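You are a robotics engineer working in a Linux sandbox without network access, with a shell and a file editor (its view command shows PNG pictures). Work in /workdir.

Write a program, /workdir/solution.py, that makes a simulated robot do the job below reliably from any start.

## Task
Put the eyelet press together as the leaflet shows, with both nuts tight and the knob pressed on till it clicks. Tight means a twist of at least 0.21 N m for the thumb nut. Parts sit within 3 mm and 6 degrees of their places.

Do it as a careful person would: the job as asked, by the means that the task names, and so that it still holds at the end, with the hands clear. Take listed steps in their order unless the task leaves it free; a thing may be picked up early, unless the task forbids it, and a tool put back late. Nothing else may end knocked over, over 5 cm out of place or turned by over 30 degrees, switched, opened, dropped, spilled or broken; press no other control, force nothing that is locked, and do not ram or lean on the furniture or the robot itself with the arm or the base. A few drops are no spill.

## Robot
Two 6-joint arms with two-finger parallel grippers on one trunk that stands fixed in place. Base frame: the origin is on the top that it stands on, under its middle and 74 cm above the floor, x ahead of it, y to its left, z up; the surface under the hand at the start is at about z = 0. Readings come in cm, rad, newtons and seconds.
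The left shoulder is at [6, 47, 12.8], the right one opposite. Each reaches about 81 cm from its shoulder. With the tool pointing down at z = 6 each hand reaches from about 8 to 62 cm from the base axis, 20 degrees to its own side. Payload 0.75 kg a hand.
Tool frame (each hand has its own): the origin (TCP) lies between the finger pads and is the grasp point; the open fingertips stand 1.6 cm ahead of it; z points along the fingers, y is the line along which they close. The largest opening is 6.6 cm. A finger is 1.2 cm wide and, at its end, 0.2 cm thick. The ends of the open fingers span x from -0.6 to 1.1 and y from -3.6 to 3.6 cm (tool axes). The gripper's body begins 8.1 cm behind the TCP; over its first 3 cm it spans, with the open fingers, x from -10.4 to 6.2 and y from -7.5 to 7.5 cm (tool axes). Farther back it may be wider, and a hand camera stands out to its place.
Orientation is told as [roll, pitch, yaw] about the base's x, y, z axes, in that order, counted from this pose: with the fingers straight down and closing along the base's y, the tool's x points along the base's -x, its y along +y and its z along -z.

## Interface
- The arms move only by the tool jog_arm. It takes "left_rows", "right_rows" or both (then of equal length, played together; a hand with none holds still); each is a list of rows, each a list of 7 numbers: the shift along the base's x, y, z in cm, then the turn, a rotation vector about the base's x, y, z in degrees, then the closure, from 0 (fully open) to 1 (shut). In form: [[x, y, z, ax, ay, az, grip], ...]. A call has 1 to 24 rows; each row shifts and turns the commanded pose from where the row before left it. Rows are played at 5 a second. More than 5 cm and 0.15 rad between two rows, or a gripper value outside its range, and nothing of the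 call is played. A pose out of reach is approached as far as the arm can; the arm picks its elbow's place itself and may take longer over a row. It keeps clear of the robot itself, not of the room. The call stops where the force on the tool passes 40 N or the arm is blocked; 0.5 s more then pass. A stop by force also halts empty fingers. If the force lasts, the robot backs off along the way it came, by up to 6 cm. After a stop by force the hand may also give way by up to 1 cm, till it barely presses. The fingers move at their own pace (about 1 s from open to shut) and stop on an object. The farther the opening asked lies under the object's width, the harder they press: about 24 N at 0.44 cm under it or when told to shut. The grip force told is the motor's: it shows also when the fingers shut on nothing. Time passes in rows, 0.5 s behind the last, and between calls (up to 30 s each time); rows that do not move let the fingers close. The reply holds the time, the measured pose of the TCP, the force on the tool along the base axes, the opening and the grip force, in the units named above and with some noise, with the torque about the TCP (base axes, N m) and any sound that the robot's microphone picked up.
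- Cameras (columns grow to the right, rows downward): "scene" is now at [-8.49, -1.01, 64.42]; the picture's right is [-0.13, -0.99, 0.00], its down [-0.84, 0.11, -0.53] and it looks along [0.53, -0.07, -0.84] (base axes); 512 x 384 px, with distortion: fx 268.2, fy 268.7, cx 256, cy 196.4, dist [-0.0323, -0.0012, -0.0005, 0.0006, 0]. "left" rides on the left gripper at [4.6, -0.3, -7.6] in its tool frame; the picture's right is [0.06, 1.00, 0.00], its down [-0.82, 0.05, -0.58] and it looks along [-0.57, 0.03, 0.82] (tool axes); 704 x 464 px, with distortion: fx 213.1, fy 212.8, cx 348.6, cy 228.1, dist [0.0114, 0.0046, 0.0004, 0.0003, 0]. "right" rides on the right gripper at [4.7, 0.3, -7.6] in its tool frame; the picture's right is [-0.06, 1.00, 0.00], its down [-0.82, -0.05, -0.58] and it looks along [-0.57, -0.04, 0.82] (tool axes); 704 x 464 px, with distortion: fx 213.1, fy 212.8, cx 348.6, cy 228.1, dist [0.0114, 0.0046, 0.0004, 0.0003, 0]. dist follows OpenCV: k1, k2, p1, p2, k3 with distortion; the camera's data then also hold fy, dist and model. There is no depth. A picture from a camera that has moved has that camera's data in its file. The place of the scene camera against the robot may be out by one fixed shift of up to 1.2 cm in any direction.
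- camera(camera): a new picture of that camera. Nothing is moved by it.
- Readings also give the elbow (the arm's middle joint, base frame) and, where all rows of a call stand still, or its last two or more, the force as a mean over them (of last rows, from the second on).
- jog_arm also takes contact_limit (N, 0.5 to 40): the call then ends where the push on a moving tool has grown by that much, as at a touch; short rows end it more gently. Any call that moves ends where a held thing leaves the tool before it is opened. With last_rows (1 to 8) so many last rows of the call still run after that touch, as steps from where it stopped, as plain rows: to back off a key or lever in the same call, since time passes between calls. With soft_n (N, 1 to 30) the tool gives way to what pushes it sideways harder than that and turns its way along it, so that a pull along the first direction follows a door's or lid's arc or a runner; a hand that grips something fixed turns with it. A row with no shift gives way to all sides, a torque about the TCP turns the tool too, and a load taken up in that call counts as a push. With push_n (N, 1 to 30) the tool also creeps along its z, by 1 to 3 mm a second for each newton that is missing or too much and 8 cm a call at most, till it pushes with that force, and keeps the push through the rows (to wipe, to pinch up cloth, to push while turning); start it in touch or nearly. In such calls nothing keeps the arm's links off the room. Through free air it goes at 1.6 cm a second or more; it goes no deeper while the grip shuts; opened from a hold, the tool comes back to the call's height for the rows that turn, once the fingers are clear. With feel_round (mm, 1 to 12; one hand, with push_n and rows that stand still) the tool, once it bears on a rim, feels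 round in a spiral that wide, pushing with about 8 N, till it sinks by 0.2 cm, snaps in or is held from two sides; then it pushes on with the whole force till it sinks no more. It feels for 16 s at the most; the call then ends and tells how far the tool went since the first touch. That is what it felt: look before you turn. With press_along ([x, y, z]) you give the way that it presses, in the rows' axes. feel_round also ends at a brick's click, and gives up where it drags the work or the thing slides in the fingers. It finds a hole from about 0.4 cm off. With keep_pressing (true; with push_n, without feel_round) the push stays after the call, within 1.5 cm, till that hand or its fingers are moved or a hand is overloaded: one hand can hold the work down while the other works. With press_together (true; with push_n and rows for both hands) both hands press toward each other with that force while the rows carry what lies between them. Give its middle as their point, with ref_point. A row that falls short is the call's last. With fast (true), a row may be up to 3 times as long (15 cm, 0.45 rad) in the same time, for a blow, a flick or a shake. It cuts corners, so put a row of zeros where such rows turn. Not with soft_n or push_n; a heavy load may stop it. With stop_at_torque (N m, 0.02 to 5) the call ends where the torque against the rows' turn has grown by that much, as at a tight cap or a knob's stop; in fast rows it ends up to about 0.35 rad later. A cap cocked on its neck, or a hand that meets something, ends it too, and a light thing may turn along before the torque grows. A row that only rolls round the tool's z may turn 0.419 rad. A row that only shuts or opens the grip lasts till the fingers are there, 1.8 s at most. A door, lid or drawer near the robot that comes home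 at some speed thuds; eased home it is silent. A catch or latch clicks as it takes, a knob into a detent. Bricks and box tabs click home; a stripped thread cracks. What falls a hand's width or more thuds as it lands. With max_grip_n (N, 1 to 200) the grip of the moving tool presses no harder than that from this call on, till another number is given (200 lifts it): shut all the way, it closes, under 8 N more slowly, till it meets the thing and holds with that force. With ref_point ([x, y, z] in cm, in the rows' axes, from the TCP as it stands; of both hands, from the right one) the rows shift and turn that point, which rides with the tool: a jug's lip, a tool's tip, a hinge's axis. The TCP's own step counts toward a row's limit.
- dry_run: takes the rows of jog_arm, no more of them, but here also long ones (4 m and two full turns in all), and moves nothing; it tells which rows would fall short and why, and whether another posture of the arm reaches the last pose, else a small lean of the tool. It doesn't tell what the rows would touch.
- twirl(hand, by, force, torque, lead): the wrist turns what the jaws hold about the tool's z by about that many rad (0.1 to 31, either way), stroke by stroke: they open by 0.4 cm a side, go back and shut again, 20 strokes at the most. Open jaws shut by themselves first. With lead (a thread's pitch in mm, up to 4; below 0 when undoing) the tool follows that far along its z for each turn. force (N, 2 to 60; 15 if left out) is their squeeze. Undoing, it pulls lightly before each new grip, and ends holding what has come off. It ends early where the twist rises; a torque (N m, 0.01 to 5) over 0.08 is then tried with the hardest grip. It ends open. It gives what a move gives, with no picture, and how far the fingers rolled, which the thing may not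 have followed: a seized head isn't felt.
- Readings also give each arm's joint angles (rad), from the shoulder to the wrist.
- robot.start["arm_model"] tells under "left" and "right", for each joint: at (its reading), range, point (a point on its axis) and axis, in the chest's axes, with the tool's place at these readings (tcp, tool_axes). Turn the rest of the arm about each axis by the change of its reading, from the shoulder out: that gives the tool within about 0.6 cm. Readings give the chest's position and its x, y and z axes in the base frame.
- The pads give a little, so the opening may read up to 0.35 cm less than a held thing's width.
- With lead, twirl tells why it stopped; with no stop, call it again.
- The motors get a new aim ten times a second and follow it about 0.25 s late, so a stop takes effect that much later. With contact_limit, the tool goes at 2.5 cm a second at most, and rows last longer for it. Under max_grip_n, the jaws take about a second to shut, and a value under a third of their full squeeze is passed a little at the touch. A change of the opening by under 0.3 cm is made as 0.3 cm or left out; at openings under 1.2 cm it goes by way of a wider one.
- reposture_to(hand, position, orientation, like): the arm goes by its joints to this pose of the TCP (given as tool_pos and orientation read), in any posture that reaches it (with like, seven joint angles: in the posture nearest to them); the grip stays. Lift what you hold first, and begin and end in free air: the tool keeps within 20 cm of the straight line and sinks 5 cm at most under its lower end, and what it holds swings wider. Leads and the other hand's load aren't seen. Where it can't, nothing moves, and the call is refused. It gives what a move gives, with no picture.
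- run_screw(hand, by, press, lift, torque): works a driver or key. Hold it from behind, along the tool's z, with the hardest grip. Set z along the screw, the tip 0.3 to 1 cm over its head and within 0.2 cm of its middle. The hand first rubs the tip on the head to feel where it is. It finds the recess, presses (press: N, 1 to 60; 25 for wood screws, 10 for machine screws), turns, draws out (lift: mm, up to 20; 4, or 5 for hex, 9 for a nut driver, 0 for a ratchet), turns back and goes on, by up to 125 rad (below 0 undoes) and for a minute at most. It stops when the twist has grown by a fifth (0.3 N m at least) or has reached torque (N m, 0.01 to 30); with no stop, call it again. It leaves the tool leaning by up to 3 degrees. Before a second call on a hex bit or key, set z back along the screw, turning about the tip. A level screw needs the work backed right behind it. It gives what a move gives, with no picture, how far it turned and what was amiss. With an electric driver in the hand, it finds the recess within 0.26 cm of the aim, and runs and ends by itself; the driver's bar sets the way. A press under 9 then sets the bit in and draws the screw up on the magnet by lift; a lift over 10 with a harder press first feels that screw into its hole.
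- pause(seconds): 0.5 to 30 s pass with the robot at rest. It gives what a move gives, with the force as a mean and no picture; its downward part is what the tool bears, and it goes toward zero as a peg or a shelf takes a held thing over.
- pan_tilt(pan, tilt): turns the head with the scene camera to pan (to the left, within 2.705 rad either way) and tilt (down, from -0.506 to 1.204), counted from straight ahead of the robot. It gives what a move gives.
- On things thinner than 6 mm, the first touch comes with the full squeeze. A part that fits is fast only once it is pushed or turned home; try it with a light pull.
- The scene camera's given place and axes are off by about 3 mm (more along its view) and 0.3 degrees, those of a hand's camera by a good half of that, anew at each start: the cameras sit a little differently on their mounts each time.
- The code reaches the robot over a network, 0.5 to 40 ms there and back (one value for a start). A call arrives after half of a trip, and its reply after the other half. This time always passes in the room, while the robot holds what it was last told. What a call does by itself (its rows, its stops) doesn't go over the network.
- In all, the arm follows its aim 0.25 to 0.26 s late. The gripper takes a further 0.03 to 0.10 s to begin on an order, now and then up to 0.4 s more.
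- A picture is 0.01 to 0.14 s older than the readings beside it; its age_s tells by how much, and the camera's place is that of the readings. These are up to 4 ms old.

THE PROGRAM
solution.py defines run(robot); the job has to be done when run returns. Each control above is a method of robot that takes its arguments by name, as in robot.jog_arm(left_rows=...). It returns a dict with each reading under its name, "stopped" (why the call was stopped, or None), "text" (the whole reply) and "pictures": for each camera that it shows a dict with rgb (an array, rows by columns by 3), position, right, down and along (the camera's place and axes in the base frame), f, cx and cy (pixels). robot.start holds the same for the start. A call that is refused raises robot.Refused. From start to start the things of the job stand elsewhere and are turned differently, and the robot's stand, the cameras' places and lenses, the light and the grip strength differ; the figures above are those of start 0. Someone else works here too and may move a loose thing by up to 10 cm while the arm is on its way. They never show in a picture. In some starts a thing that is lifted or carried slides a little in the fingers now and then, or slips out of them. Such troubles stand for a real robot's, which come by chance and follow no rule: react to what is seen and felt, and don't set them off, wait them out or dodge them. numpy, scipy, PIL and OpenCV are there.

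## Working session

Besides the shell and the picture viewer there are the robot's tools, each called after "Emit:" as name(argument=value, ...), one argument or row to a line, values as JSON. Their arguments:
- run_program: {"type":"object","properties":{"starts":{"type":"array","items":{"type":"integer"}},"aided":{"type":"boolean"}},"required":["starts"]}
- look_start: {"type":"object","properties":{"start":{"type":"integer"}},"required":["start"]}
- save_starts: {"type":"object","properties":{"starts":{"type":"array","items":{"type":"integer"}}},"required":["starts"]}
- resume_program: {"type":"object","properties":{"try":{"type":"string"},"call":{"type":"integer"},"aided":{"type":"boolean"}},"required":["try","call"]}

Start 0 reads:
time_s: 0.0
left_tool_pos: [39.6, 47.07, 26.47]
left_orientation: [0.0, 0.019, 0.0]
left_ft_force: [-0.3, -0.5, 0.2]
left_moment: [0.01, 0.02, -0.01]
left_opening: 6.61
left_grip_force: 0.1
left_joint angles: [-0.002, -0.059, 0.0, 1.52, 0.0, 1.702, -0.003]
left_elbow: [10.2, 46.99, 43.09]
right_tool_pos: [35.92, -46.9, 27.19]
right_orientation: [-0.002, 0.019, 0.003]
right_ft_force: [0.1, 0.7, -1.2]
right_moment: [0.01, 0.0, -0.01]
right_opening: 6.61
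right_grip_force: 0.1
right_joint angles: [0.005, -0.178, 0.0, 1.623, -0.002, 1.717, 0.0]
right_elbow: [6.51, -47.01, 43.4]
chest position: [0.01, -0.01, 12.78]
chest axes: [[1.0, 0.0, 0.0], [0.0, 1.0, 0.0], [0.0, 0.0, 1.0]]
head pan, tilt: [-0.133, 1.007]
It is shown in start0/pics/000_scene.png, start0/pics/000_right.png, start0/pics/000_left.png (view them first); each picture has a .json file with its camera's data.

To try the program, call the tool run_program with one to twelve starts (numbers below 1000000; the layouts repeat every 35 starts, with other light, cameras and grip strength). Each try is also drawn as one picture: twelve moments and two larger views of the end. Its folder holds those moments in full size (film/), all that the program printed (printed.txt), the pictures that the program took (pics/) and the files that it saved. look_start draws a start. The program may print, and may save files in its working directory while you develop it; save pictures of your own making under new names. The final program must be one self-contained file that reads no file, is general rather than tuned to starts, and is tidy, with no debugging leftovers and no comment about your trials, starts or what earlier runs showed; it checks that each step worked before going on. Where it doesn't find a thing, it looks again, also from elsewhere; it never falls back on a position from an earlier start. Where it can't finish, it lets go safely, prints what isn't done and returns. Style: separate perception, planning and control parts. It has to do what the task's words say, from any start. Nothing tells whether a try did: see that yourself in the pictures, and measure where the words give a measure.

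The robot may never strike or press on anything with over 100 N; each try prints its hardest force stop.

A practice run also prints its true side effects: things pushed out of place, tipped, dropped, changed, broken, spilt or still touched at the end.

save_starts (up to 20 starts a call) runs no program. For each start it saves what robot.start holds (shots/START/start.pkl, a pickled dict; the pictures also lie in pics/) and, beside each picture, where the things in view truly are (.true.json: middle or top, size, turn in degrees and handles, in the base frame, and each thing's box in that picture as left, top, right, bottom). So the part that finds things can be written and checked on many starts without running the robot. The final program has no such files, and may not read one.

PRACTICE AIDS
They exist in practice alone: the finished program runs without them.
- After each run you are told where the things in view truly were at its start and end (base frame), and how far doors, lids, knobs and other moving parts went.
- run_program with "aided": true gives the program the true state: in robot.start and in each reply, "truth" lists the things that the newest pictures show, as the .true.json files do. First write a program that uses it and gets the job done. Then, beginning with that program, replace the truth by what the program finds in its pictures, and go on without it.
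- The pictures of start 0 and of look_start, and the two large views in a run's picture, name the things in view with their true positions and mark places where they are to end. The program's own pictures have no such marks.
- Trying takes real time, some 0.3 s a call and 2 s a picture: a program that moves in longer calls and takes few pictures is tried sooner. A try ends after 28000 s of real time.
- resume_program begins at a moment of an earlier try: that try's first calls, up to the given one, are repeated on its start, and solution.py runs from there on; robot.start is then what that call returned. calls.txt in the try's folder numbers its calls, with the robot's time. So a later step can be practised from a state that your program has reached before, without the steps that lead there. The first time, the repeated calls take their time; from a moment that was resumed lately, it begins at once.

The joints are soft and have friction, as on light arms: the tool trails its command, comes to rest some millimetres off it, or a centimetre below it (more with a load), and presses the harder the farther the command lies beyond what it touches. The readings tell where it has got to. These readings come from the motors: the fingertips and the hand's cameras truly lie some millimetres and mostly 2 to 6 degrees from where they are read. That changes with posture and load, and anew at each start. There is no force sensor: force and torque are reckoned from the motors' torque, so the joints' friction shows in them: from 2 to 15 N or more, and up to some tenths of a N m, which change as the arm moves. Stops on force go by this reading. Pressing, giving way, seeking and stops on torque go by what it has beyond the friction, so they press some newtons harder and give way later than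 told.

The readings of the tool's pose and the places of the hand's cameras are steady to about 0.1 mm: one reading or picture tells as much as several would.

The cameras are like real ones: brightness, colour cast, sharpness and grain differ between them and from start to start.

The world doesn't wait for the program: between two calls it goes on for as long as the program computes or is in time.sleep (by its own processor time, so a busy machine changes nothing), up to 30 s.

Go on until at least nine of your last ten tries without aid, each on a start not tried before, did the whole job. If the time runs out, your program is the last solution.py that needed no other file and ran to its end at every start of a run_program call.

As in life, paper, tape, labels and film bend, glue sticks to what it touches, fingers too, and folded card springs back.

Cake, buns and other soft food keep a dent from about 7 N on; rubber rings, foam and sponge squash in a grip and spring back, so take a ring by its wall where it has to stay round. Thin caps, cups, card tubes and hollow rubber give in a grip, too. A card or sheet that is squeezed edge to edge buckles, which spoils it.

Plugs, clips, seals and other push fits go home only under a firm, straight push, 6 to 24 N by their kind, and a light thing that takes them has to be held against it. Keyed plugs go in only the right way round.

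```bash
cd /workdir && ls -laR . | head -50 && cat start0/pics/*.json; nproc; free -g; python3 -c "import cv2, scipy, numpy; print(cv2.__version__, scipy.__version__, numpy.__version__)"; pip list 2>/dev/null
```

```text
.:
total 16
drwxr-xr-x  4 agent agent 4096 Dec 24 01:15 .
drwxr-xr-x 22 root  root  4096 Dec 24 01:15 ..
drwxr-xr-x  2 agent agent 4096 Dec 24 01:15 pics
drwxr-xr-x  3 agent agent 4096 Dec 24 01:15 start0

./pics:
total 8
drwxr-xr-x 2 agent agent 4096 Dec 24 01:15 .
drwxr-xr-x 4 agent agent 4096 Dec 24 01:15 ..

./start0:
total 12
drwxr-xr-x 3 agent agent 4096 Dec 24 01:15 .
drwxr-xr-x 4 agent agent 4096 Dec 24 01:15 ..
drwxr-xr-x 2 agent agent 4096 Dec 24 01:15 pics

./start0/pics:
total 996
drwxr-xr-x 2 agent agent   4096 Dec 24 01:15 .
drwxr-xr-x 3 agent agent   4096 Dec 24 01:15 ..
-rw-r--r-- 1 agent agent    272 Jan  1  1970 000_left.json
-rw-r--r-- 1 agent agent 371228 Jan  1  1970 000_left.png
-rw-r--r-- 1 agent agent    274 Jan  1  1970 000_right.json
-rw-r--r-- 1 agent agent 334613 Jan  1  1970 000_right.png
-rw-r--r-- 1 agent agent    276 Jan  1  1970 000_scene.json
-rw-r--r-- 1 agent agent 287774 Jan  1  1970 000_scene.png
{"position": [35.06, 46.79, 34.13], "right": [-0.0604, 0.9981, -0.0006], "down": [0.8268, 0.0503, 0.5602], "along": [0.5591, 0.0334, -0.8284], "f": 213.1, "cx": 348.6, "cy": 228.1, "fy": 212.8, "dist": [0.0114, 0.0046, 0.0004, 0.0003, 0], "model": "radial", "age_s": 0.02}{"position": [31.38, -46.63, 34.93], "right": [0.0565, 0.9984, -0.0052], "down": [0.8269, -0.0438, 0.5606], "along": [0.5594, -0.036, -0.8281], "f": 213.1, "cx": 348.6, "cy": 228.1, "fy": 212.8, "dist": [0.0114, 0.0046, 0.0004, 0.0003, 0], "model": "radial", "age_s": 0.034}{"position": [-8.49, -1.01, 64.42], "right": [-0.1325, -0.9912, 0.0], "down": [-0.8374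, 0.1119, -0.5349], "along": [0.5302, -0.0709, -0.8449], "f": 268.2, "cx": 256.0, "cy": 196.4, "fy": 268.7, "dist": [-0.0323, -0.0012, -0.0005, 0.0006, 0], "model": "radial", "age_s": 0.025}2
               total        used        free      shared  buff/cache   available
Mem:               3           0           3           0           0           3
Swap:              0           0           0
4.12.0 1.16.1 2.3.5
```

View /workdir/start0/pics/000_scene.png

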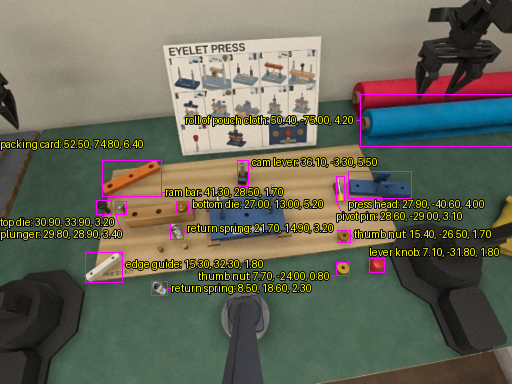

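View /workdir/start0/pics/000_right.png

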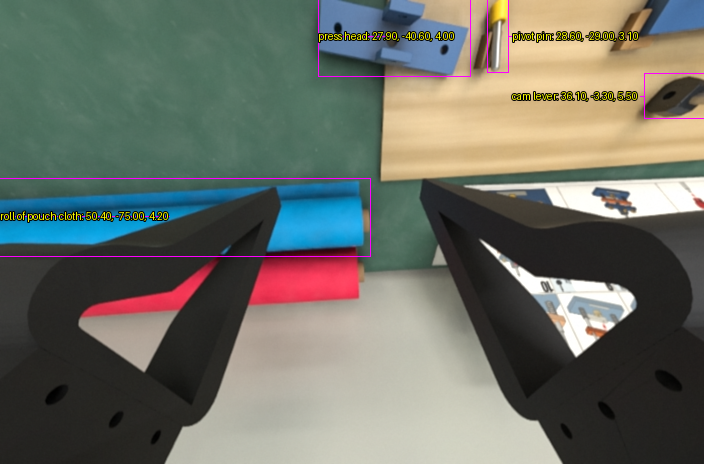

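View /workdir/start0/pics/000_left.png

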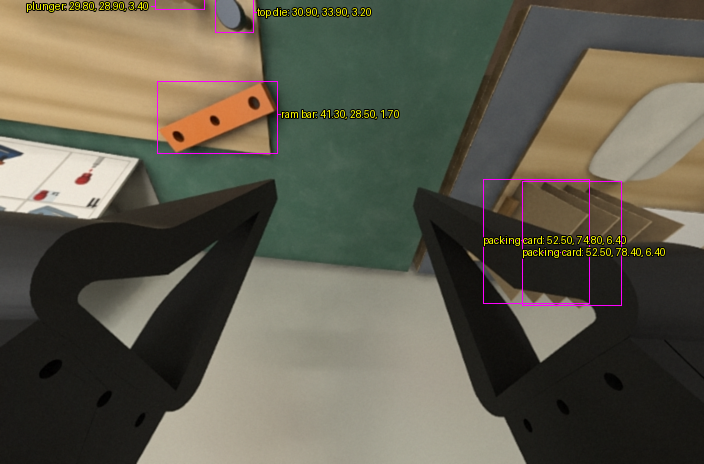

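Emit:
save_starts(
  starts=[0,1,2,3,4,5,6,7,8,9,10,11,12,13,14,15,16,17,18,19],
)

```text
shots/0: start.pkl, pics/000_scene.true.json, pics/000_right.true.json, pics/000_left.true.json
shots/1: start.pkl, pics/000_scene.true.json, pics/000_right.true.json, pics/000_left.true.json
shots/2: start.pkl, pics/000_scene.true.json, pics/000_right.true.json, pics/000_left.true.json
shots/3: start.pkl, pics/000_scene.true.json, pics/000_right.true.json, pics/000_left.true.json
shots/4: start.pkl, pics/000_scene.true.json, pics/000_right.true.json, pics/000_left.true.json
shots/5: start.pkl, pics/000_scene.true.json, pics/000_right.true.json, pics/000_left.true.json
shots/6: start.pkl, pics/000_scene.true.json, pics/000_right.true.json, pics/000_left.true.json
shots/7: start.pkl, pics/000_scene.true.json, pics/000_right.true.json, pics/000_left.true.json
shots/8: start.pkl, pics/000_scene.true.json, pics/000_right.true.json, pics/000_left.true.json
shots/9: start.pkl, pics/000_scene.true.json, pics/000_right.true.json, pics/000_left.true.json
shots/10: start.pkl, pics/000_scene.true.json, pics/000_right.true.json, pics/000_left.true.json
shots/11: start.pkl, pics/000_scene.true.json, pics/000_right.true.json, pics/000_left.true.json
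shots/12: start.pkl, pics/000_scene.true.json, pics/000_right.true.json, pics/000_left.true.json
shots/13: start.pkl, pics/000_scene.true.json, pics/000_right.true.json, pics/000_left.true.json
shots/14: start.pkl, pics/000_scene.true.json, pics/000_right.true.json, pics/000_left.true.json
shots/15: start.pkl, pics/000_scene.true.json, pics/000_right.true.json, pics/000_left.true.json
shots/16: start.pkl, pics/000_scene.true.json, pics/000_right.true.json, pics/000_left.true.json
shots/17: start.pkl, pics/000_scene.true.json, pics/000_right.true.json, pics/000_left.true.json
shots/18: start.pkl, pics/000_scene.true.json, pics/000_right.true.json, pics/000_left.true.json
shots/19: start.pkl, pics/000_scene.true.json, pics/000_right.true.json, pics/000_left.true.json
```

Emit:
look_start(
  start=1,
)

```text
time_s: 0.0
left_tool_pos: [39.6, 47.13, 26.41]
left_orientation: [0.0, 0.018, 0.0]
left_ft_force: [-0.1, 0.9, 0.8]
left_moment: [0.06, -0.01, -0.01]
left_opening: 6.61
left_grip_force: 0.1
left_joint angles: [-0.003, -0.059, 0.0, 1.52, 0.0, 1.698, -0.005]
left_elbow: [10.2, 47.0, 43.12]
right_tool_pos: [40.61, -44.28, 27.13]
right_orientation: [-0.004, 0.019, 0.002]
right_ft_force: [0.3, 0.4, 0.0]
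right_moment: [-0.01, 0.0, -0.06]
right_opening: 6.61
right_grip_force: 0.1
right_joint angles: [0.079, -0.017, 0.0, 1.449, -0.002, 1.73, 0.077]
right_elbow: [11.41, -46.6, 42.89]
chest position: [0.01, -0.0, 12.78]
chest axes: [[1.0, 0.0, 0.0], [0.0, 1.0, 0.0], [0.0, 0.0, 1.0]]
head pan, tilt: [0.003, 1.114]
pictures: runs/002_start1/pics/000_scene.png, runs/002_start1/pics/000_right.png, runs/002_start1/pics/000_left.png
```

Emit:
save_starts(
  starts=[20,21,22,23,24,25,26,27,28,29,30,31,32,33,34],
)

```text
shots/20: start.pkl, pics/000_scene.true.json, pics/000_right.true.json, pics/000_left.true.json
shots/21: start.pkl, pics/000_scene.true.json, pics/000_right.true.json, pics/000_left.true.json
shots/22: start.pkl, pics/000_scene.true.json, pics/000_right.true.json, pics/000_left.true.json
shots/23: start.pkl, pics/000_scene.true.json, pics/000_right.true.json, pics/000_left.true.json
shots/24: start.pkl, pics/000_scene.true.json, pics/000_right.true.json, pics/000_left.true.json
shots/25: start.pkl, pics/000_scene.true.json, pics/000_right.true.json, pics/000_left.true.json
shots/26: start.pkl, pics/000_scene.true.json, pics/000_right.true.json, pics/000_left.true.json
shots/27: start.pkl, pics/000_scene.true.json, pics/000_right.true.json, pics/000_left.true.json
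shots/28: start.pkl, pics/000_scene.true.json, pics/000_right.true.json, pics/000_left.true.json
shots/29: start.pkl, pics/000_scene.true.json, pics/000_right.true.json, pics/000_left.true.json
shots/30: start.pkl, pics/000_scene.true.json, pics/000_right.true.json, pics/000_left.true.json
shots/31: start.pkl, pics/000_scene.true.json, pics/000_right.true.json, pics/000_left.true.json
shots/32: start.pkl, pics/000_scene.true.json, pics/000_right.true.json, pics/000_left.true.json
shots/33: start.pkl, pics/000_scene.true.json, pics/000_right.true.json, pics/000_left.true.json
shots/34: start.pkl, pics/000_scene.true.json, pics/000_right.true.json, pics/000_left.true.json
```

```bash
cd /workdir && ls shots/0 shots/0/pics; cat shots/0/pics/000_scene.true.json; echo; python3 -c "
import pickle
d=pickle.load(open('shots/0/start.pkl','rb'))
for k,v in d.items():
    if k=='pictures':
        for c,p in v.items(): print(c,{a:(b if a!='rgb' else b.shape) for a,b in p.items()})
    else: print(k,repr(v))
"; python3 --version; which gcc g++ cc
```

```text
shots/0:
pics
start.pkl

shots/0/pics:
000_left.json
000_left.png
000_left.true.json
000_right.json
000_right.png
000_right.true.json
000_scene.json
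000_scene.png
000_scene.true.json
{"time_s": 0.0, "things": [{"name": "bottom die", "centre": [27.0, 13.0, 5.2], "size": [2.8, 2.8, 3.4], "yaw": -90.0, "tilt": 0, "foot_top_z": [3.5, 6.9], "box": [176, 201, 188, 213]}, {"name": "edge guide", "centre": [15.3, 32.3, 1.8], "size": [8.4, 1.4, 1.8], "yaw": -54.0, "tilt": 0, "foot_top_z": [0.9, 2.7], "box": [85, 252, 122, 282]}, {"name": "return spring", "centre": [21.7, 14.9, 3.2], "size": [2.3, 2.3, 4.6], "yaw": 108.0, "tilt": 0, "foot_top_z": [0.9, 5.5], "box": [170, 223, 183, 239]}, {"name": "return spring", "centre": [8.5, 18.6, 2.3], "size": [2.3, 2.3, 4.6], "yaw": 45.0, "tilt": 0, "foot_top_z": [0.0, 4.6], "box": [151, 281, 167, 295]}, {"name": "ram bar", "centre": [41.3, 28.5, 1.7], "size": [16.4, 3.2, 1.6], "yaw": -64.0, "tilt": 0, "foot_top_z": [0.9, 2.5], "box": [102, 160, 161, 196]}, {"name": "top die", "centre": [30.9, 33.9, 3.2], "size": [2.4, 2.4, 4.6], "yaw": 144.0, "tilt": 0, "foot_top_z": [0.9, 5.5], "box": [96, 200, 111, 214]}, {"name": "press head", "centre": [27.9, -40.6, 4.0], "size": [16.4, 4.2, 6.2], "yaw": 79.0, "tilt": 0, "foot_top_z": [0.9, 7.1], "box": [348, 171, 411, 198]}, {"name": "plunger", "centre": [29.8, 28.9, 3.4], "size": [2.1, 2.1, 5.0], "yaw": 144.0, "tilt": 0, "foot_top_z": [0.9, 5.9], "box": [115, 201, 126, 214]}, {"name": "cam lever", "centre": [36.1, -3.3, 5.5], "size": [4.0, 2.5, 9.2], "yaw": 162.0, "tilt": 0, "foot_top_z": [0.9, 10.1], "box": [237, 160, 248, 186]}, {"name": "pivot pin", "centre": [28.6, -29.0, 3.1], "size": [1.6, 1.6, 6.5], "yaw": -92.0, "tilt": 117, "foot_top_z": [0.9, 5.3], "box": [336, 176, 344, 201]}, {"name": "thumb nut", "centre": [15.4, -26.5, 1.7], "size": [2.8, 2.8, 1.5], "yaw": 1.0, "tilt": 0, "foot_top_z": [0.9, 2.4], "box": [337, 230, 350, 242]}, {"name":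 "thumb nut", "centre": [7.7, -24.0, 0.8], "size": [2.8, 2.8, 1.5], "yaw": -30.0, "tilt": 0, "foot_top_z": [0.0, 1.5], "box": [336, 262, 349, 275]}, {"name": "lever knob", "centre": [7.1, -31.8, 1.8], "size": [3.0, 3.0, 3.6], "yaw": 28.0, "tilt": 0, "foot_top_z": [0.0, 3.6], "box": [369, 258, 384, 272]}, {"name": "packing card", "centre": [52.5, 74.8, 6.4], "size": [16.0, 11.0, 0.2], "yaw": 0.0, "tilt": 89, "foot_top_z": [0.9, 11.9], "box": [-11, 139, -1, 153]}, {"name": "roll of pouch cloth", "centre": [50.4, -75.0, 4.2], "size": [9.6, 60.8, 8.4], "yaw": -180.0, "tilt": 0, "foot_top_z": [0.0, 8.4], "box": [360, 94, 524, 146]}, {"name": "packing card", "centre": [52.5, 78.4, 6.4], "size": [16.0, 11.0, 0.2], "yaw": 0.0, "tilt": 89, "foot_top_z": [0.9, 11.9]}]}
stopped None
text 'time_s: 0.0\nleft_tool_pos: [39.6, 47.07, 26.47]\nleft_orientation: [0.0, 0.019, 0.0]\nleft_ft_force: [-0.3, -0.5, 0.2]\nleft_moment: [0.01, 0.02, -0.01]\nleft_opening: 6.61\nleft_grip_force: 0.1\nleft_joint angles: [-0.002, -0.059, 0.0, 1.52, 0.0, 1.702, -0.003]\nleft_elbow: [10.2, 46.99, 43.09]\nright_tool_pos: [35.92, -46.9, 27.19]\nright_orientation: [-0.002, 0.019, 0.003]\nright_ft_force: [0.1, 0.7, -1.2]\nright_moment: [0.01, 0.0, -0.01]\nright_opening: 6.61\nright_grip_force: 0.1\nright_joint angles: [0.005, -0.178, 0.0, 1.623, -0.002, 1.717, 0.0]\nright_elbow: [6.51, -47.01, 43.4]\nchest position: [0.01, -0.01, 12.78]\nchest axes: [[1.0, 0.0, 0.0], [0.0, 1.0, 0.0], [0.0, 0.0, 1.0]]\nhead pan, tilt: [-0.133, 1.007]'
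time_s 0.0
left_tool_pos [39.6, 47.07, 26.47]
left_orientation [0.0, 0.019, 0.0]
left_ft_force [-0.3, -0.5, 0.2]
left_moment [0.01, 0.02, -0.01]
left_opening 6.61
left_grip_force 0.1
left_joint angles [-0.002, -0.059, 0.0, 1.52, 0.0, 1.702, -0.003]
left_elbow [10.2, 46.99, 43.09]
right_tool_pos [35.92, -46.9, 27.19]
right_orientation [-0.002, 0.019, 0.003]
right_ft_force [0.1, 0.7, -1.2]
right_moment [0.01, 0.0, -0.01]
right_opening 6.61
right_grip_force 0.1
right_joint angles [0.005, -0.178, 0.0, 1.623, -0.002, 1.717, 0.0]
right_elbow [6.51, -47.01, 43.4]
chest position [0.01, -0.01, 12.78]
chest axes [[1.0, 0.0, 0.0], [0.0, 1.0, 0.0], [0.0, 0.0, 1.0]]
head pan, tilt [-0.133, 1.007]
scene {'position': array([-8.49, -1.01, 64.42]), 'right': array([-0.1325, -0.9912,  0.    ]), 'down': array([-0.8374,  0.1119, -0.5349]), 'along': array([ 0.5302, -0.0709, -0.8449]), 'f': 268.2, 'cx': 256.0, 'cy': 196.4, 'fy': 268.7, 'dist': array([-0.0323, -0.0012, -0.0005,  0.0006,  0.    ]), 'model': 'radial', 'age_s': 0.025, 'rgb': (384, 512, 3)}
right {'position': array([ 31.38, -46.63,  34.93]), 'right': array([ 0.0565,  0.9984, -0.0052]), 'down': array([ 0.8269, -0.0438,  0.5606]), 'along': array([ 0.5594, -0.036 , -0.8281]), 'f': 213.1, 'cx': 348.6, 'cy': 228.1, 'fy': 212.8, 'dist': array([0.0114, 0.0046, 0.0004, 0.0003, 0.    ]), 'model': 'radial', 'age_s': 0.034, 'rgb': (464, 704, 3)}
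left {'position': array([35.06, 46.79, 34.13]), 'right': array([-6.040e-02,  9.981e-01, -6.000e-04]), 'down': array([0.8268, 0.0503, 0.5602]), 'along': array([ 0.5591,  0.0334, -0.8284]), 'f': 213.1, 'cx': 348.6, 'cy': 228.1, 'fy': 212.8, 'dist': array([0.0114, 0.0046, 0.0004, 0.0003, 0.    ]), 'model': 'radial', 'age_s': 0.02, 'rgb': (464, 704, 3)}
arm_model {'left': {'at': [-0.00227, -0.05952, 0.0, 1.51948, 0.0, 1.70135, -0.00367], 'range': [[-3.05433, 3.05433], [-1.81514, 1.22173], [0.0, 0.0], [0.03491, 3.10669], [-3.05433, 3.05433], [-1.8326, 2.19911], [-3.05433, 3.05433]], 'point': [[6.0, 47.0, -4.8], [6.0, 47.0, 0.0], [6.0, 47.0, 0.0], [10.16, 47.01, 30.3], [30.04, 47.06, 32.52], [39.98, 47.08, 33.63], [39.77, 47.08, 23.15]], 'axis': [[0.0, 0.0, -1.0], [-0.0023, 1.0, 0.0], [0.0, 0.0, 0.0], [-0.0023, 1.0, 0.0], [-0.9939, -0.0023, -0.1107], [-0.0023, 1.0, 0.0], [0.0197, 0.0, 0.9998]], 'slides': [False, False, False, False, False, False, False], 'tcp': [39.59, 47.08, 13.65], 'tool_axes': [[-0.9998, 0.0005, 0.0189], [0.0005, 1.0, 0.0], [-0.0189, 0.0, -0.9998]]}, 'right': {'at': [0.00471, -0.17837, 0.0, 1.62246, -0.00262, 1.71705, 0.00087], 'range': [[-3.05433, 3.05433], [-1.81514, 1.22173], [0.0, 0.0], [0.03491, 3.10669], [-3.05433, 3.05433], [-1.8326, 2.19911], [-3.05433, 3.05433]], 'point': [[6.0, -47.0, -4.8], [6.0, -47.0, 0.0], [6.0, -47.0, 0.0], [6.54, -47.0, 30.58], [26.38, -46.9, 33.11], [36.3, -46.86, 34.37], [36.09, -46.89, 23.9]], 'axis': [[0.0, 0.0, 1.0], [-0.0047, 1.0, 0.0], [0.0, 0.0, 0.0], [-0.0047, 1.0, 0.0], [0.992, 0.0046, 0.1264], [-0.0044, 1.0, -0.0025], [-0.0195, -0.0026, -0.9998]], 'slides': [False, False, False, False, False, False, False], 'tcp': [35.92, -46.91, 14.4], 'tool_axes': [[-0.9998, -0.0027, 0.0187], [-0.0027, 1.0, -0.0026], [-0.0187, -0.0026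, -0.9998]]}}
Python 3.13.15which: no gcc in (/usr/local/sbin:/usr/local/bin:/usr/sbin:/usr/bin:/sbin:/bin)
which: no g++ in (/usr/local/sbin:/usr/local/bin:/usr/sbin:/usr/bin:/sbin:/bin)
which: no cc in (/usr/local/sbin:/usr/local/bin:/usr/sbin:/usr/bin:/sbin:/bin)
```

View /workdir/runs/002_start1/pics/000_scene.png

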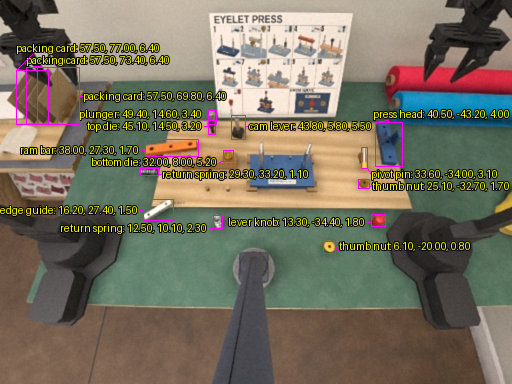

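```bash
cd /workdir && mkdir -p dev view && cat > dev/survey.py <<'E'
import json,collections,pickle,numpy as np
from PIL import Image
T=collections.defaultdict(list)
for s in range(35):
    seen=set()
    for c in ['scene','left','right']:
        for t in json.load(open(f'shots/{s}/pics/000_{c}.true.json'))['things']:
            k=(t['name'],tuple(t['centre']))
            if k in seen: continue
            seen.add(k); T[t['name']].append((s,t))
for n,l in T.items():
    print('==',n,len(l), set(tuple(t['size']) for s,t in l))
    c=np.array([t['centre'] for s,t in l]); print(' range',c.min(0),c.max(0),'tilts',collections.Counter((t['tilt'],tuple(t['foot_top_z'])) for s,t in l), set(k for s,t in l for k in t))
ims=[pickle.load(open(f'shots/{s}/start.pkl','rb'))['pictures']['scene']['rgb'] for s in range(35)]
for k in range(0,35,6):
    sub=ims[k:k+6]+[ims[0]*0]*(6-len(ims[k:k+6]))
    Image.fromarray(np.vstack([np.hstack(sub[i:i+3]) for i in (0,3)])).save(f'view/sheet{k//6}.png')
E
python3 dev/survey.py
```

```text
== bottom die 35 {(2.8, 2.8, 3.4)}
 range [22.   8.   5.2] [32.  18.   5.2] tilts Counter({(0, (3.5, 6.9)): 35}) {'foot_top_z', 'yaw', 'tilt', 'name', 'centre', 'box', 'size'}
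== edge guide 35 {(8.4, 1.4, 1.8)}
 range [-1.3 14.1  0.7] [29.1 39.4  1.8] tilts Counter({(0, (0.9, 2.7)): 23, (0, (0.0, 1.8)): 7, (13, (0.0, 3.1)): 1, (10, (0.0, 3.3)): 1, (9, (0.0, 3.0)): 1, (11, (0.0, 2.9)): 1, (90, (0.0, 1.4)): 1}) {'foot_top_z', 'yaw', 'tilt', 'name', 'centre', 'box', 'size'}
== return spring 70 {(2.3, 2.3, 4.6)}
 range [-0.3  0.9  1.1] [29.3 37.2  3.2] tilts Counter({(0, (0.9, 5.5)): 46, (0, (0.0, 4.6)): 18, (90, (-0.3, 2.5)): 4, (90, (-0.5, 2.7)): 1, (90, (-0.4, 2.7)): 1}) {'foot_top_z', 'yaw', 'tilt', 'name', 'centre', 'box', 'size'}
== ram bar 35 {(16.4, 3.2, 1.6)}
 range [25.7 16.1  1.7] [49.6 40.2  1.7] tilts Counter({(0, (0.9, 2.5)): 34, (14, (0.0, 3.3)): 1}) {'foot_top_z', 'yaw', 'tilt', 'name', 'centre', 'box', 'size'}
== top die 35 {(2.4, 2.4, 4.6)}
 range [26.1 14.5  2.3] [50.3 38.4  3.8] tilts Counter({(0, (0.9, 5.5)): 29, (0, (1.5, 6.1)): 4, (2, (1.4, 6.1)): 1, (0, (0.0, 4.6)): 1}) {'foot_top_z', 'yaw', 'tilt', 'name', 'centre', 'box', 'size'}
== press head 35 {(16.4, 4.2, 6.2)}
 range [ 26.1 -44.3   4. ] [ 49.2 -23.    4. ] tilts Counter({(0, (0.9, 7.1)): 35}) {'foot_top_z', 'yaw', 'tilt', 'name', 'centre', 'box', 'size'}
== plunger 35 {(2.1, 2.1, 5.0)}
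 range [22.3 14.2  0.9] [51.2 40.6  3.6] tilts Counter({(0, (0.9, 5.9)): 26, (0, (0.0, 5.0)): 3, (5, (0.9, 6.1)): 2, (83, (-0.7, 2.4)): 1, (83, (-0.9, 2.7)): 1, (1, (1.1, 6.1)): 1, (6, (0.9, 6.1)): 1}) {'foot_top_z', 'yaw', 'tilt', 'name', 'centre', 'box', 'size'}
== cam lever 35 {(4.0, 2.5, 9.2)}
 range [ 25.  -29.5   5.5] [49.  10.9  5.5] tilts Counter({(0, (0.9, 10.1)): 35}) {'foot_top_z', 'yaw', 'tilt', 'name', 'centre', 'box', 'size'}
== pivot pin 35 {(1.6, 1.6, 6.5)}
 range [ 23.6 -34.    3.1] [ 33.6 -24.    3.1] tilts Counter({(117, (0.9, 5.3)): 35}) {'foot_top_z', 'yaw', 'tilt', 'name', 'centre', 'box', 'size'}
== thumb nut 70 {(2.8, 2.8, 1.5)}
 range [  2.  -32.7   0.8] [28.3 -0.1  1.7] tilts Counter({(0, (0.9, 2.4)): 40, (0, (0.0, 1.5)): 16, (90, (-0.5, 3.1)): 2, (16, (-0.2, 2.1)): 2, (41, (-0.5, 2.8)): 1, (16, (-0.3, 2.2)): 1, (50, (-0.3, 2.9)): 1, (40, (-0.6, 2.9)): 1, (15, (-0.2, 2.1)): 1, (15, (-0.3, 2.1)): 1, (44, (-0.7, 3.0)): 1, (39, (-0.7, 3.0)): 1, (37, (-0.4, 2.6)): 1, (52, (-0.7, 3.1)): 1}) {'foot_top_z', 'yaw', 'tilt', 'name', 'centre', 'box', 'size'}
== lever knob 35 {(3.0, 3.0, 3.6)}
 range [ -1.5 -50.7   1.5] [ 22.3 -24.2   2.7] tilts Counter({(0, (0.9, 4.5)): 15, (0, (0.0, 3.6)): 12, (90, (-0.2, 3.2)): 4, (90, (-0.6, 3.6)): 4}) {'foot_top_z', 'yaw', 'tilt', 'name', 'centre', 'box', 'size'}
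== packing card 21 {(16.0, 11.0, 0.2)}
 range [52.5 69.8  6.4] [57.5 82.   6.4] tilts Counter({(89, (0.9, 11.9)): 21}) {'foot_top_z', 'yaw', 'tilt', 'name', 'centre', 'box', 'size'}
== roll of pouch cloth 1 {(9.6, 60.8, 8.4)}
 range [ 50.4 -75.    4.2] [ 50.4 -75.    4.2] tilts Counter({(0, (0.0, 8.4)): 1}) {'foot_top_z', 'yaw', 'tilt', 'name', 'centre', 'box', 'size'}
== press bed 28 {(19.0, 11.0, 14.8)}
 range [19.  -8.   8.3] [29.   2.   8.3] tilts Counter({(0, (0.9, 15.7)): 28}) {'foot_top_z', 'yaw', 'tilt', 'name', 'centre', 'box', 'size'}
== press kit board 27 {(76.0, 33.0, 4.9)}
 range [24.  -8.   2.5] [34.   2.   2.5] tilts Counter({(0, (0.0, 4.9)): 27}) {'foot_top_z', 'yaw', 'tilt', 'name', 'centre', 'box', 'size'}
== press leaflet 27 {(42.0, 19.3, 26.5)}
 range [52.3 -8.  13.3] [63.1  8.6 13.3] tilts Counter({(0, (0.0, 26.5)): 27}) {'foot_top_z', 'yaw', 'tilt', 'name', 'centre', 'box', 'size'}
```

View /workdir/view/sheet0.png

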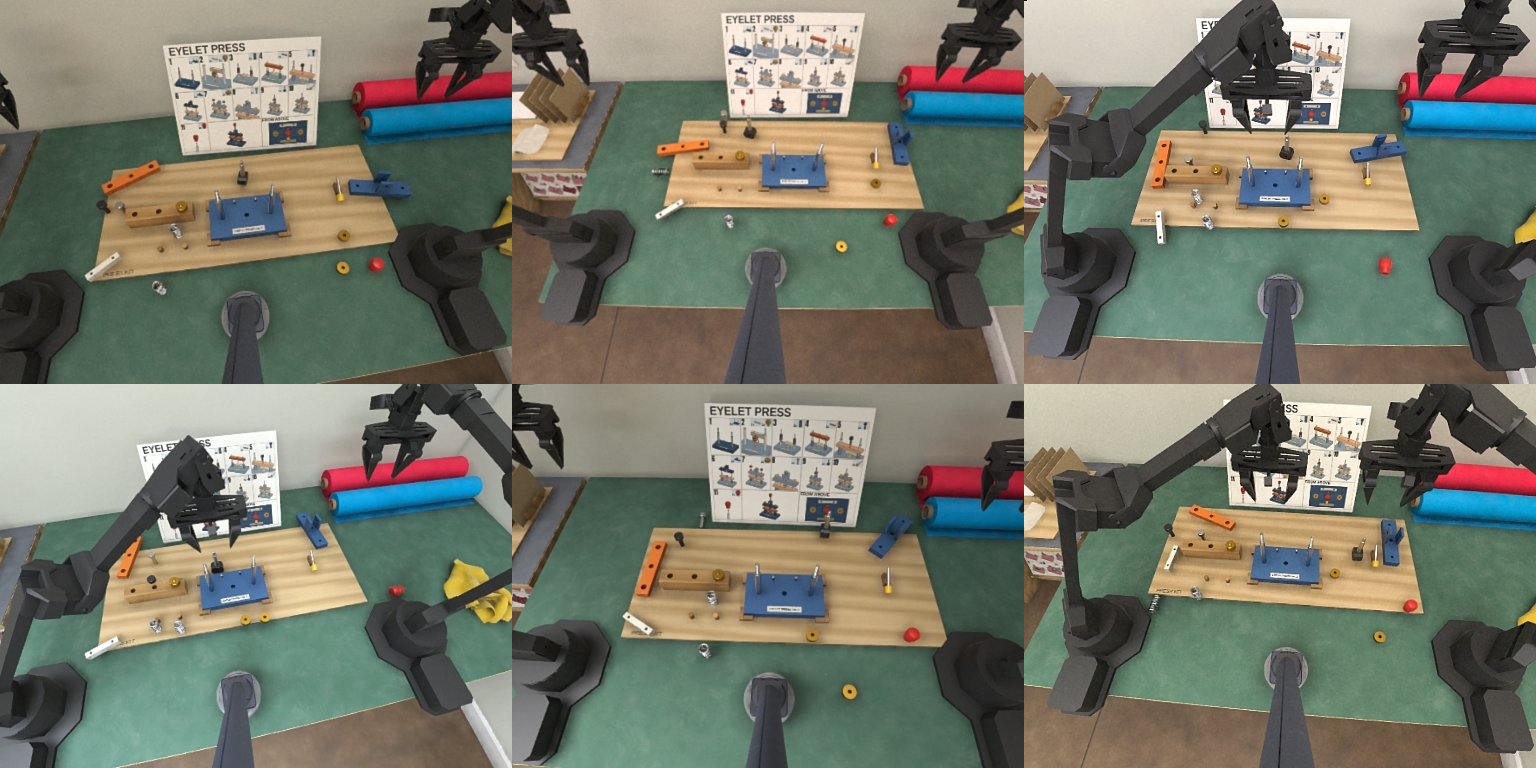

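```bash
cd /workdir && cat > dev/survey2.py <<'E'
import json,collections,pickle,numpy as np
ab={'bottom die':'bd','edge guide':'eg','return spring':'sp','ram bar':'ram','top die':'td','press head':'hd','plunger':'pl','cam lever':'cam','pivot pin':'pin','thumb nut':'nut','lever knob':'kn','press bed':'BED','press leaflet':'leaf'}
for s in range(35):
    d=pickle.load(open(f'shots/{s}/start.pkl','rb'))
    o=[]
    for t in json.load(open(f'shots/{s}/pics/000_scene.true.json'))['things']:
        if t['name'] in ab and t['name'] not in('pivot pin','press leaflet'): o.append(f"{ab[t['name']]}({t['centre'][0]:.0f},{t['centre'][1]:.0f}"+(f",y{t['yaw']:.0f}" if ab[t['name']] in('eg','ram','hd','cam','BED','bd') else '')+(f",T{t['tilt']}" if t['tilt'] else '')+')')
    print(s,' '.join(o),'L',np.round(d['left_tool_pos']).astype(int),'R',np.round(d['right_tool_pos']).astype(int))
E
python3 dev/survey2.py
```

```text
0 bd(27,13,y-90) eg(15,32,y-54) sp(22,15) sp(8,19) ram(41,28,y-64) td(31,34) hd(28,-41,y79) pl(30,29) cam(36,-3,y162) nut(15,-26) nut(8,-24) kn(7,-32) L [40 47 26] R [ 36 -47  27]
1 bd(32,8,y-90) eg(16,27,y123,T13) sp(12,10) sp(29,33,T90) ram(38,27,y99) td(45,14) hd(40,-43,y175) pl(49,15) cam(44,6,y-107) nut(6,-20) nut(25,-33) kn(13,-34) L [40 47 26] R [ 41 -44  27]
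2 bd(32,18,y-90) eg(16,31,y-166,T10) sp(25,23) sp(18,19) ram(37,36,y6) td(49,25) hd(42,-29,y103) pl(36,26) cam(41,-1,y74) nut(26,-11) nut(19,-0) kn(8,-25,T90) BED(29,2,y-90) L [29  3 26] R [ 31 -28  34]
3 bd(32,13,y-90) eg(18,33,y112) sp(21,19) sp(19,13) ram(48,28,y-13) td(34,20) hd(48,-33,y8) pl(44,20) cam(37,1,y-89) nut(18,-10) nut(18,-5) kn(19,-51,T90) BED(29,-3,y-90) L [29  0 22] R [ 37 -42  30]
4 bd(27,13,y-90) eg(15,31,y61) sp(22,14) sp(10,14) ram(31,32,y176) td(39,25) hd(44,-33,y-41) pl(48,21,T83) cam(44,-14,y-6) nut(2,-17) nut(14,-9) kn(14,-32) L [40 47 28] R [ 30 -41  29]
5 bd(32,18,y-90) eg(29,36,y176) sp(18,25) sp(14,37,T90) ram(46,27,y-113) td(38,38) hd(40,-29,y176) pl(36,28) cam(34,-19,y0) nut(10,-23) nut(27,-12) kn(18,-32) BED(29,2,y-90) L [35  7 23] R [ 30 -18  28]
6 bd(32,8,y-90) eg(28,30,y-14) sp(13,16) sp(18,28) ram(48,18,y77) td(38,28) hd(46,-38,y-126) pl(35,14) cam(46,-18,y60) nut(21,-29) nut(20,-13) kn(22,-44) BED(29,-8,y-90) L [29  0 23] R [ 39 -45  27]
7 bd(32,13,y-90) eg(23,33,y88) sp(10,21) sp(5,26) ram(42,33,y110) td(38,22) hd(45,-36,y-178) pl(51,24) cam(38,-13,y129) nut(14,-21) nut(16,-12,T90) kn(4,-33) BED(29,-3,y-90) L [29  1 23] R [ 35 -30  29]
8 bd(32,18,y-90) eg(9,18,y-84) sp(18,36) sp(28,37) ram(42,27,y-90) td(32,24) hd(47,-27,y29) pl(47,31) cam(39,-13,y37) nut(20,-17) nut(14,-15) kn(10,-31) BED(29,2,y-90) L [34  9 23] R [ 32 -15  23]
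9 bd(32,18,y-90) eg(11,18,y-153) sp(27,30) sp(8,32) ram(42,27,y-90) td(50,26) hd(36,-35,y-74) pl(37,34) cam(37,-15,y130) nut(17,-19,T41) nut(12,-13) kn(17,-37) BED(29,2,y-90) L [29  2 23] R [ 34 -24  23]
10 bd(27,18,y-90) eg(13,34,y36) sp(24,24) sp(14,24) ram(38,31,y78) td(32,30) hd(39,-23,y-90) pl(49,28,T83) cam(34,2,y59) nut(21,-16) nut(16,-13) kn(3,-34,T90) BED(24,2,y-90) L [29  5 27] R [ 30 -19  26]
11 bd(32,18,y-90) eg(18,27,y-71) sp(16,1) sp(20,19) ram(42,27,y-90) td(31,37) hd(47,-23,y-94) pl(47,27) cam(39,4,y-5) nut(26,-21) nut(16,-19,T16) kn(10,-30) BED(29,2,y-90) L [34  8 23] R [ 31 -18  27]
12 bd(32,18,y-90) eg(26,34,y-176) sp(27,29) sp(20,28) ram(36,40,y-14,T14) td(47,35) hd(48,-28,y53) pl(36,25) cam(45,-11,y93) nut(28,-16) nut(16,-4,T16) kn(8,-28) BED(29,2,y-90) L [35  5 23] R [ 31 -17  23]
13 bd(32,8,y-90) eg(13,14,y106) sp(26,20) sp(27,24) ram(42,17,y-90) td(48,16) hd(41,-44,y51) pl(35,23,T5) cam(32,-22,y22) nut(22,-32) nut(14,-26) kn(22,-45) L [39 47 20] R [ 27 -38  34]
14 bd(32,18,y-90) eg(28,38,y-36) sp(18,25) sp(26,23) ram(43,26,y77) td(50,28) hd(49,-30,y127) pl(40,38) cam(39,11,y-148) nut(18,-10) nut(24,-12) kn(9,-27) BED(29,2,y-90) L [35  5 23] R [ 38 -27  23]
15 bd(27,18,y-90) eg(21,32,y-45) sp(14,34) sp(21,17) ram(35,37,y-160) td(32,26) hd(34,-30,y14) pl(42,27) cam(43,-4,y-133) nut(9,-11) nut(14,-0) kn(4,-31,T90) BED(24,2,y-90) L [29  1 23] R [ 39 -31  25]
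16 bd(27,13,y-90) eg(-1,31,y71) sp(14,33) sp(14,19) ram(37,27,y95) td(43,24) hd(40,-27,y-73) pl(27,34) cam(31,-23,y-10) nut(12,-16,T16) nut(11,-5) kn(14,-35) BED(24,-3,y-90) L [29  2 23] R [ 33 -35  29]
17 bd(32,13,y-90) eg(26,34,y-50) sp(12,14) sp(21,15) ram(47,28,y-22) td(33,35) hd(49,-35,y114) pl(39,21) cam(42,-16,y21) nut(11,-16) nut(16,-28) kn(21,-39) L [40 47 29] R [ 37 -38  30]
18 bd(32,18,y-90) eg(2,28,y-114) sp(22,30) sp(11,24) ram(48,33,y-98) td(42,26) hd(46,-29,y-104) pl(35,29,T5) cam(44,-4,y81) nut(18,-0) nut(17,-5,T50) kn(20,-33) BED(29,2,y-90) L [34  9 23] R [ 29 -20  31]
19 bd(32,18,y-90) eg(16,22,y145,T9) sp(26,37) sp(21,35) ram(42,27,y-90) td(50,30) hd(42,-29,y-180) pl(36,38) cam(41,-18,y-124) nut(10,-10) nut(22,-15) kn(12,-26) BED(29,2,y-90) L [34 10 23] R [ 34 -24  27]
20 bd(32,13,y-90) eg(19,28,y46) sp(9,16) sp(25,18) ram(48,24,y-17) td(35,29) hd(47,-36,y39) pl(40,33) cam(43,4,y-167) nut(8,-16) nut(11,-24) kn(14,-31) BED(29,-3,y-90) L [40 47 25] R [ 33 -38  25]
21 bd(32,18,y-90) eg(29,33,y31) sp(14,21) sp(20,30) ram(39,38,y92) td(47,32) hd(47,-29,y18) pl(47,26) cam(40,-16,y-62) nut(16,-2,T40) nut(19,-9) kn(8,-33,T90) BED(29,2,y-90) L [34  8 23] R [ 34 -24  25]
22 bd(27,18,y-90) eg(16,36,y127) sp(7,19) sp(15,18) ram(38,27,y-90) td(26,33,T2) hd(42,-29,y1) pl(33,35) cam(41,-8,y-178) nut(15,-16) nut(13,-5) kn(3,-29,T90) BED(24,2,y-90) L [35  4 23] R [ 39 -47  22]
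23 bd(32,18,y-90) eg(23,29,y82) sp(22,21) sp(6,23) ram(42,27,y-90) td(48,34) hd(39,-31,y171) pl(35,30) cam(48,9,y-155) nut(22,-17) nut(18,-7) kn(8,-31,T90) BED(29,2,y-90) L [29  1 23] R [ 42 -36  23]
24 bd(32,18,y-90) eg(21,21,y-151) sp(15,36,T90) sp(18,30) ram(40,28,y101) td(30,30) hd(38,-32,y24) pl(33,41) cam(44,-7,y-163) nut(19,-16) nut(20,-4) kn(18,-28) BED(29,2,y-90) L [35  4 23] R [ 29 -20  31]
25 bd(32,13,y-90) eg(25,24,y-126) sp(5,13) sp(20,23) ram(38,22,y92) td(47,25) hd(48,-30,y-5) pl(47,31) cam(49,-11,y-17) nut(28,-24) nut(16,-13,T15) kn(18,-40) BED(29,-3,y-90) L [29  1 23] R [ 32 -31  28]
26 bd(22,18,y-90) eg(6,24,y122,T11) sp(14,36) sp(12,29) ram(26,35,y174) td(37,26) hd(26,-35,y-90) pl(29,26) cam(25,-18,y26) nut(8,-6) nut(8,-16) kn(-2,-28,T90) BED(19,2,y-90) L [29  2 23] R [ 32 -27  26]
27 bd(22,18,y-90) eg(3,19,y1) sp(18,35) sp(16,29) ram(32,27,y-90) td(26,35) hd(35,-25,y119) pl(38,34) cam(30,-6,y-121) nut(8,-12) nut(8,-17) kn(11,-24) BED(19,2,y-90) L [35  5 23] R [ 29 -21  30]
28 bd(32,8,y-90) eg(19,24,y180) sp(25,16) sp(13,30,T90) ram(40,20,y70) td(48,22) hd(36,-41,y-171) pl(31,31) cam(47,-30,y20) nut(18,-30) nut(16,-18,T15) kn(20,-41) L [40 47 24] R [ 39 -42  25]
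29 bd(22,18,y-90) eg(15,26,y-68) sp(17,18) sp(3,26,T90) ram(34,30,y-96) td(42,29) hd(38,-28,y44) pl(22,34) cam(30,-2,y109) nut(10,-2) nut(10,-22) kn(2,-31) BED(19,2,y-90) L [35  6 23] R [ 31 -28  31]
30 bd(22,18,y-90) eg(14,29,y29) sp(18,35) sp(2,29) ram(32,27,y-90) td(38,27) hd(36,-31,y11) pl(24,32,T1) cam(29,11,y-136) nut(2,-17) nut(7,-5,T44) kn(12,-33) BED(19,2,y-90) L [35  4 23] R [ 34 -31  28]
31 bd(22,18,y-90) eg(2,20,y-12) sp(14,32) sp(-0,32) ram(36,34,y-164) td(32,25) hd(27,-35,y-85) pl(24,39) cam(35,-9,y22) nut(6,-4,T90) nut(16,-20) kn(12,-26) BED(19,2,y-90) L [29  1 23] R [ 28 -21  29]
32 bd(32,18,y-90) eg(23,39,y97) sp(14,36,T90) sp(27,32) ram(46,36,y-67) td(36,27) hd(39,-34,y167) pl(34,34) cam(42,6,y-98) nut(18,-20) nut(17,-12,T39) kn(19,-28) BED(29,2,y-90) L [35  5 23] R [ 31 -17  23]
33 bd(32,18,y-90) eg(24,28,y-22) sp(22,21) sp(9,28) ram(44,32,y127) td(32,24) hd(48,-28,y21) pl(35,40) cam(40,-6,y85) nut(17,-22,T37) nut(17,-9,T52) kn(8,-28) BED(29,2,y-90) L [28  7 28] R [ 30 -19  25]
34 bd(32,8,y-90) eg(16,30,y65,T90) sp(27,12) sp(18,20) ram(50,16,y-2) td(38,28) hd(42,-40,y0) pl(35,18,T6) cam(45,2,y-81) nut(23,-21) nut(18,-27) kn(21,-45) L [39 47 20] R [ 32 -35  32]
```

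View /workdir/view/sheet1.png

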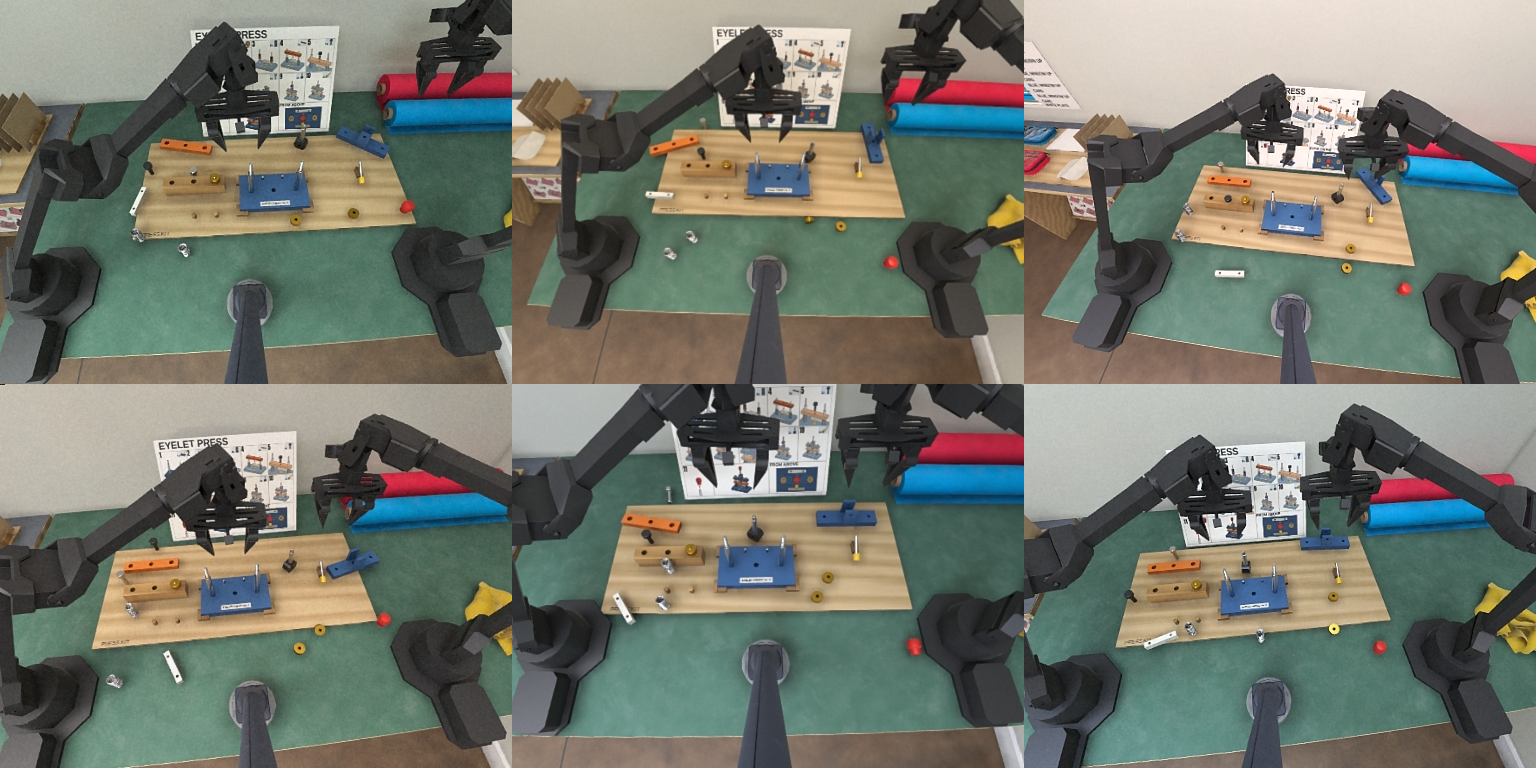

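```bash
cd /workdir && cat > solution.py <<'E'
import numpy as np, pickle, time
from scipy.spatial.transform import Rotation as Rot
R0=np.diag([-1.,1,-1])
def ori(o): return Rot.from_euler('xyz',o).as_matrix()@R0
def run(robot):
    S={'r':robot.start}
    def go(h,p,rpy,g=0,show=False):
        r=S['r']; p0=np.array(r[h+'_tool_pos']); Ra=ori(r[h+'_orientation']); Rb=ori(np.radians(rpy))
        d=np.array(p)-p0; w=Rot.from_matrix(Rb@Ra.T).as_rotvec()
        n=int(max(np.linalg.norm(d)/3,np.linalg.norm(w)/0.13))+1
        rows=[[*(d/n),*np.degrees(w/n),g]]*n
        rows=[[float(x) for x in q] for q in rows]
        for i in range(0,n,24):
            t=time.time(); r=robot.jog_arm(**{h+'_rows':rows[i:i+24]})
        S['r']=r
        print(h,p,rpy,'->',r[h+'_tool_pos'],np.degrees(r[h+'_orientation']).round(1),r['stopped'],r['time_s'],list(r['pictures']),round(time.time()-t,2))
        if show: print(r['text']); print(r.keys())
    def cam(c):
        t=time.time(); r=robot.camera(camera=c); print('cam',list(r.keys())[:6],list(r['pictures']),round(time.time()-t,2)); return r
    print([a for a in dir(robot) if not a.startswith('_')])
    go('left',[42,10,24],[0,-40,0],show=True)
    r=cam('left'); print(r['text'])
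    go('left',[50,10,24],[0,-25,0]); cam('left')
    go('left',[50,-3,24],[0,-25,0]); cam('left')
    go('left',[30,20,26],[0,0,0]); cam('left')
    go('left',[30,40,26],[0,0,0])
    go('right',[50,-14,24],[0,-25,0]); cam('right')
    go('right',[24,-3,24],[0,0,0]); cam('right')
    go('right',[24,-3,24],[0,0,0]); go('right',[24,-3,24],[0,0,0]);
    for i in range(3):
        r=robot.jog_arm(right_rows=[[0,0,0,0,0,0,0]]); print(r['right_tool_pos'])
    r=robot.dry_run(right_rows=[[70,0,0,0,0,0,0]]); print(r)
E
```

```text
(no output)
```

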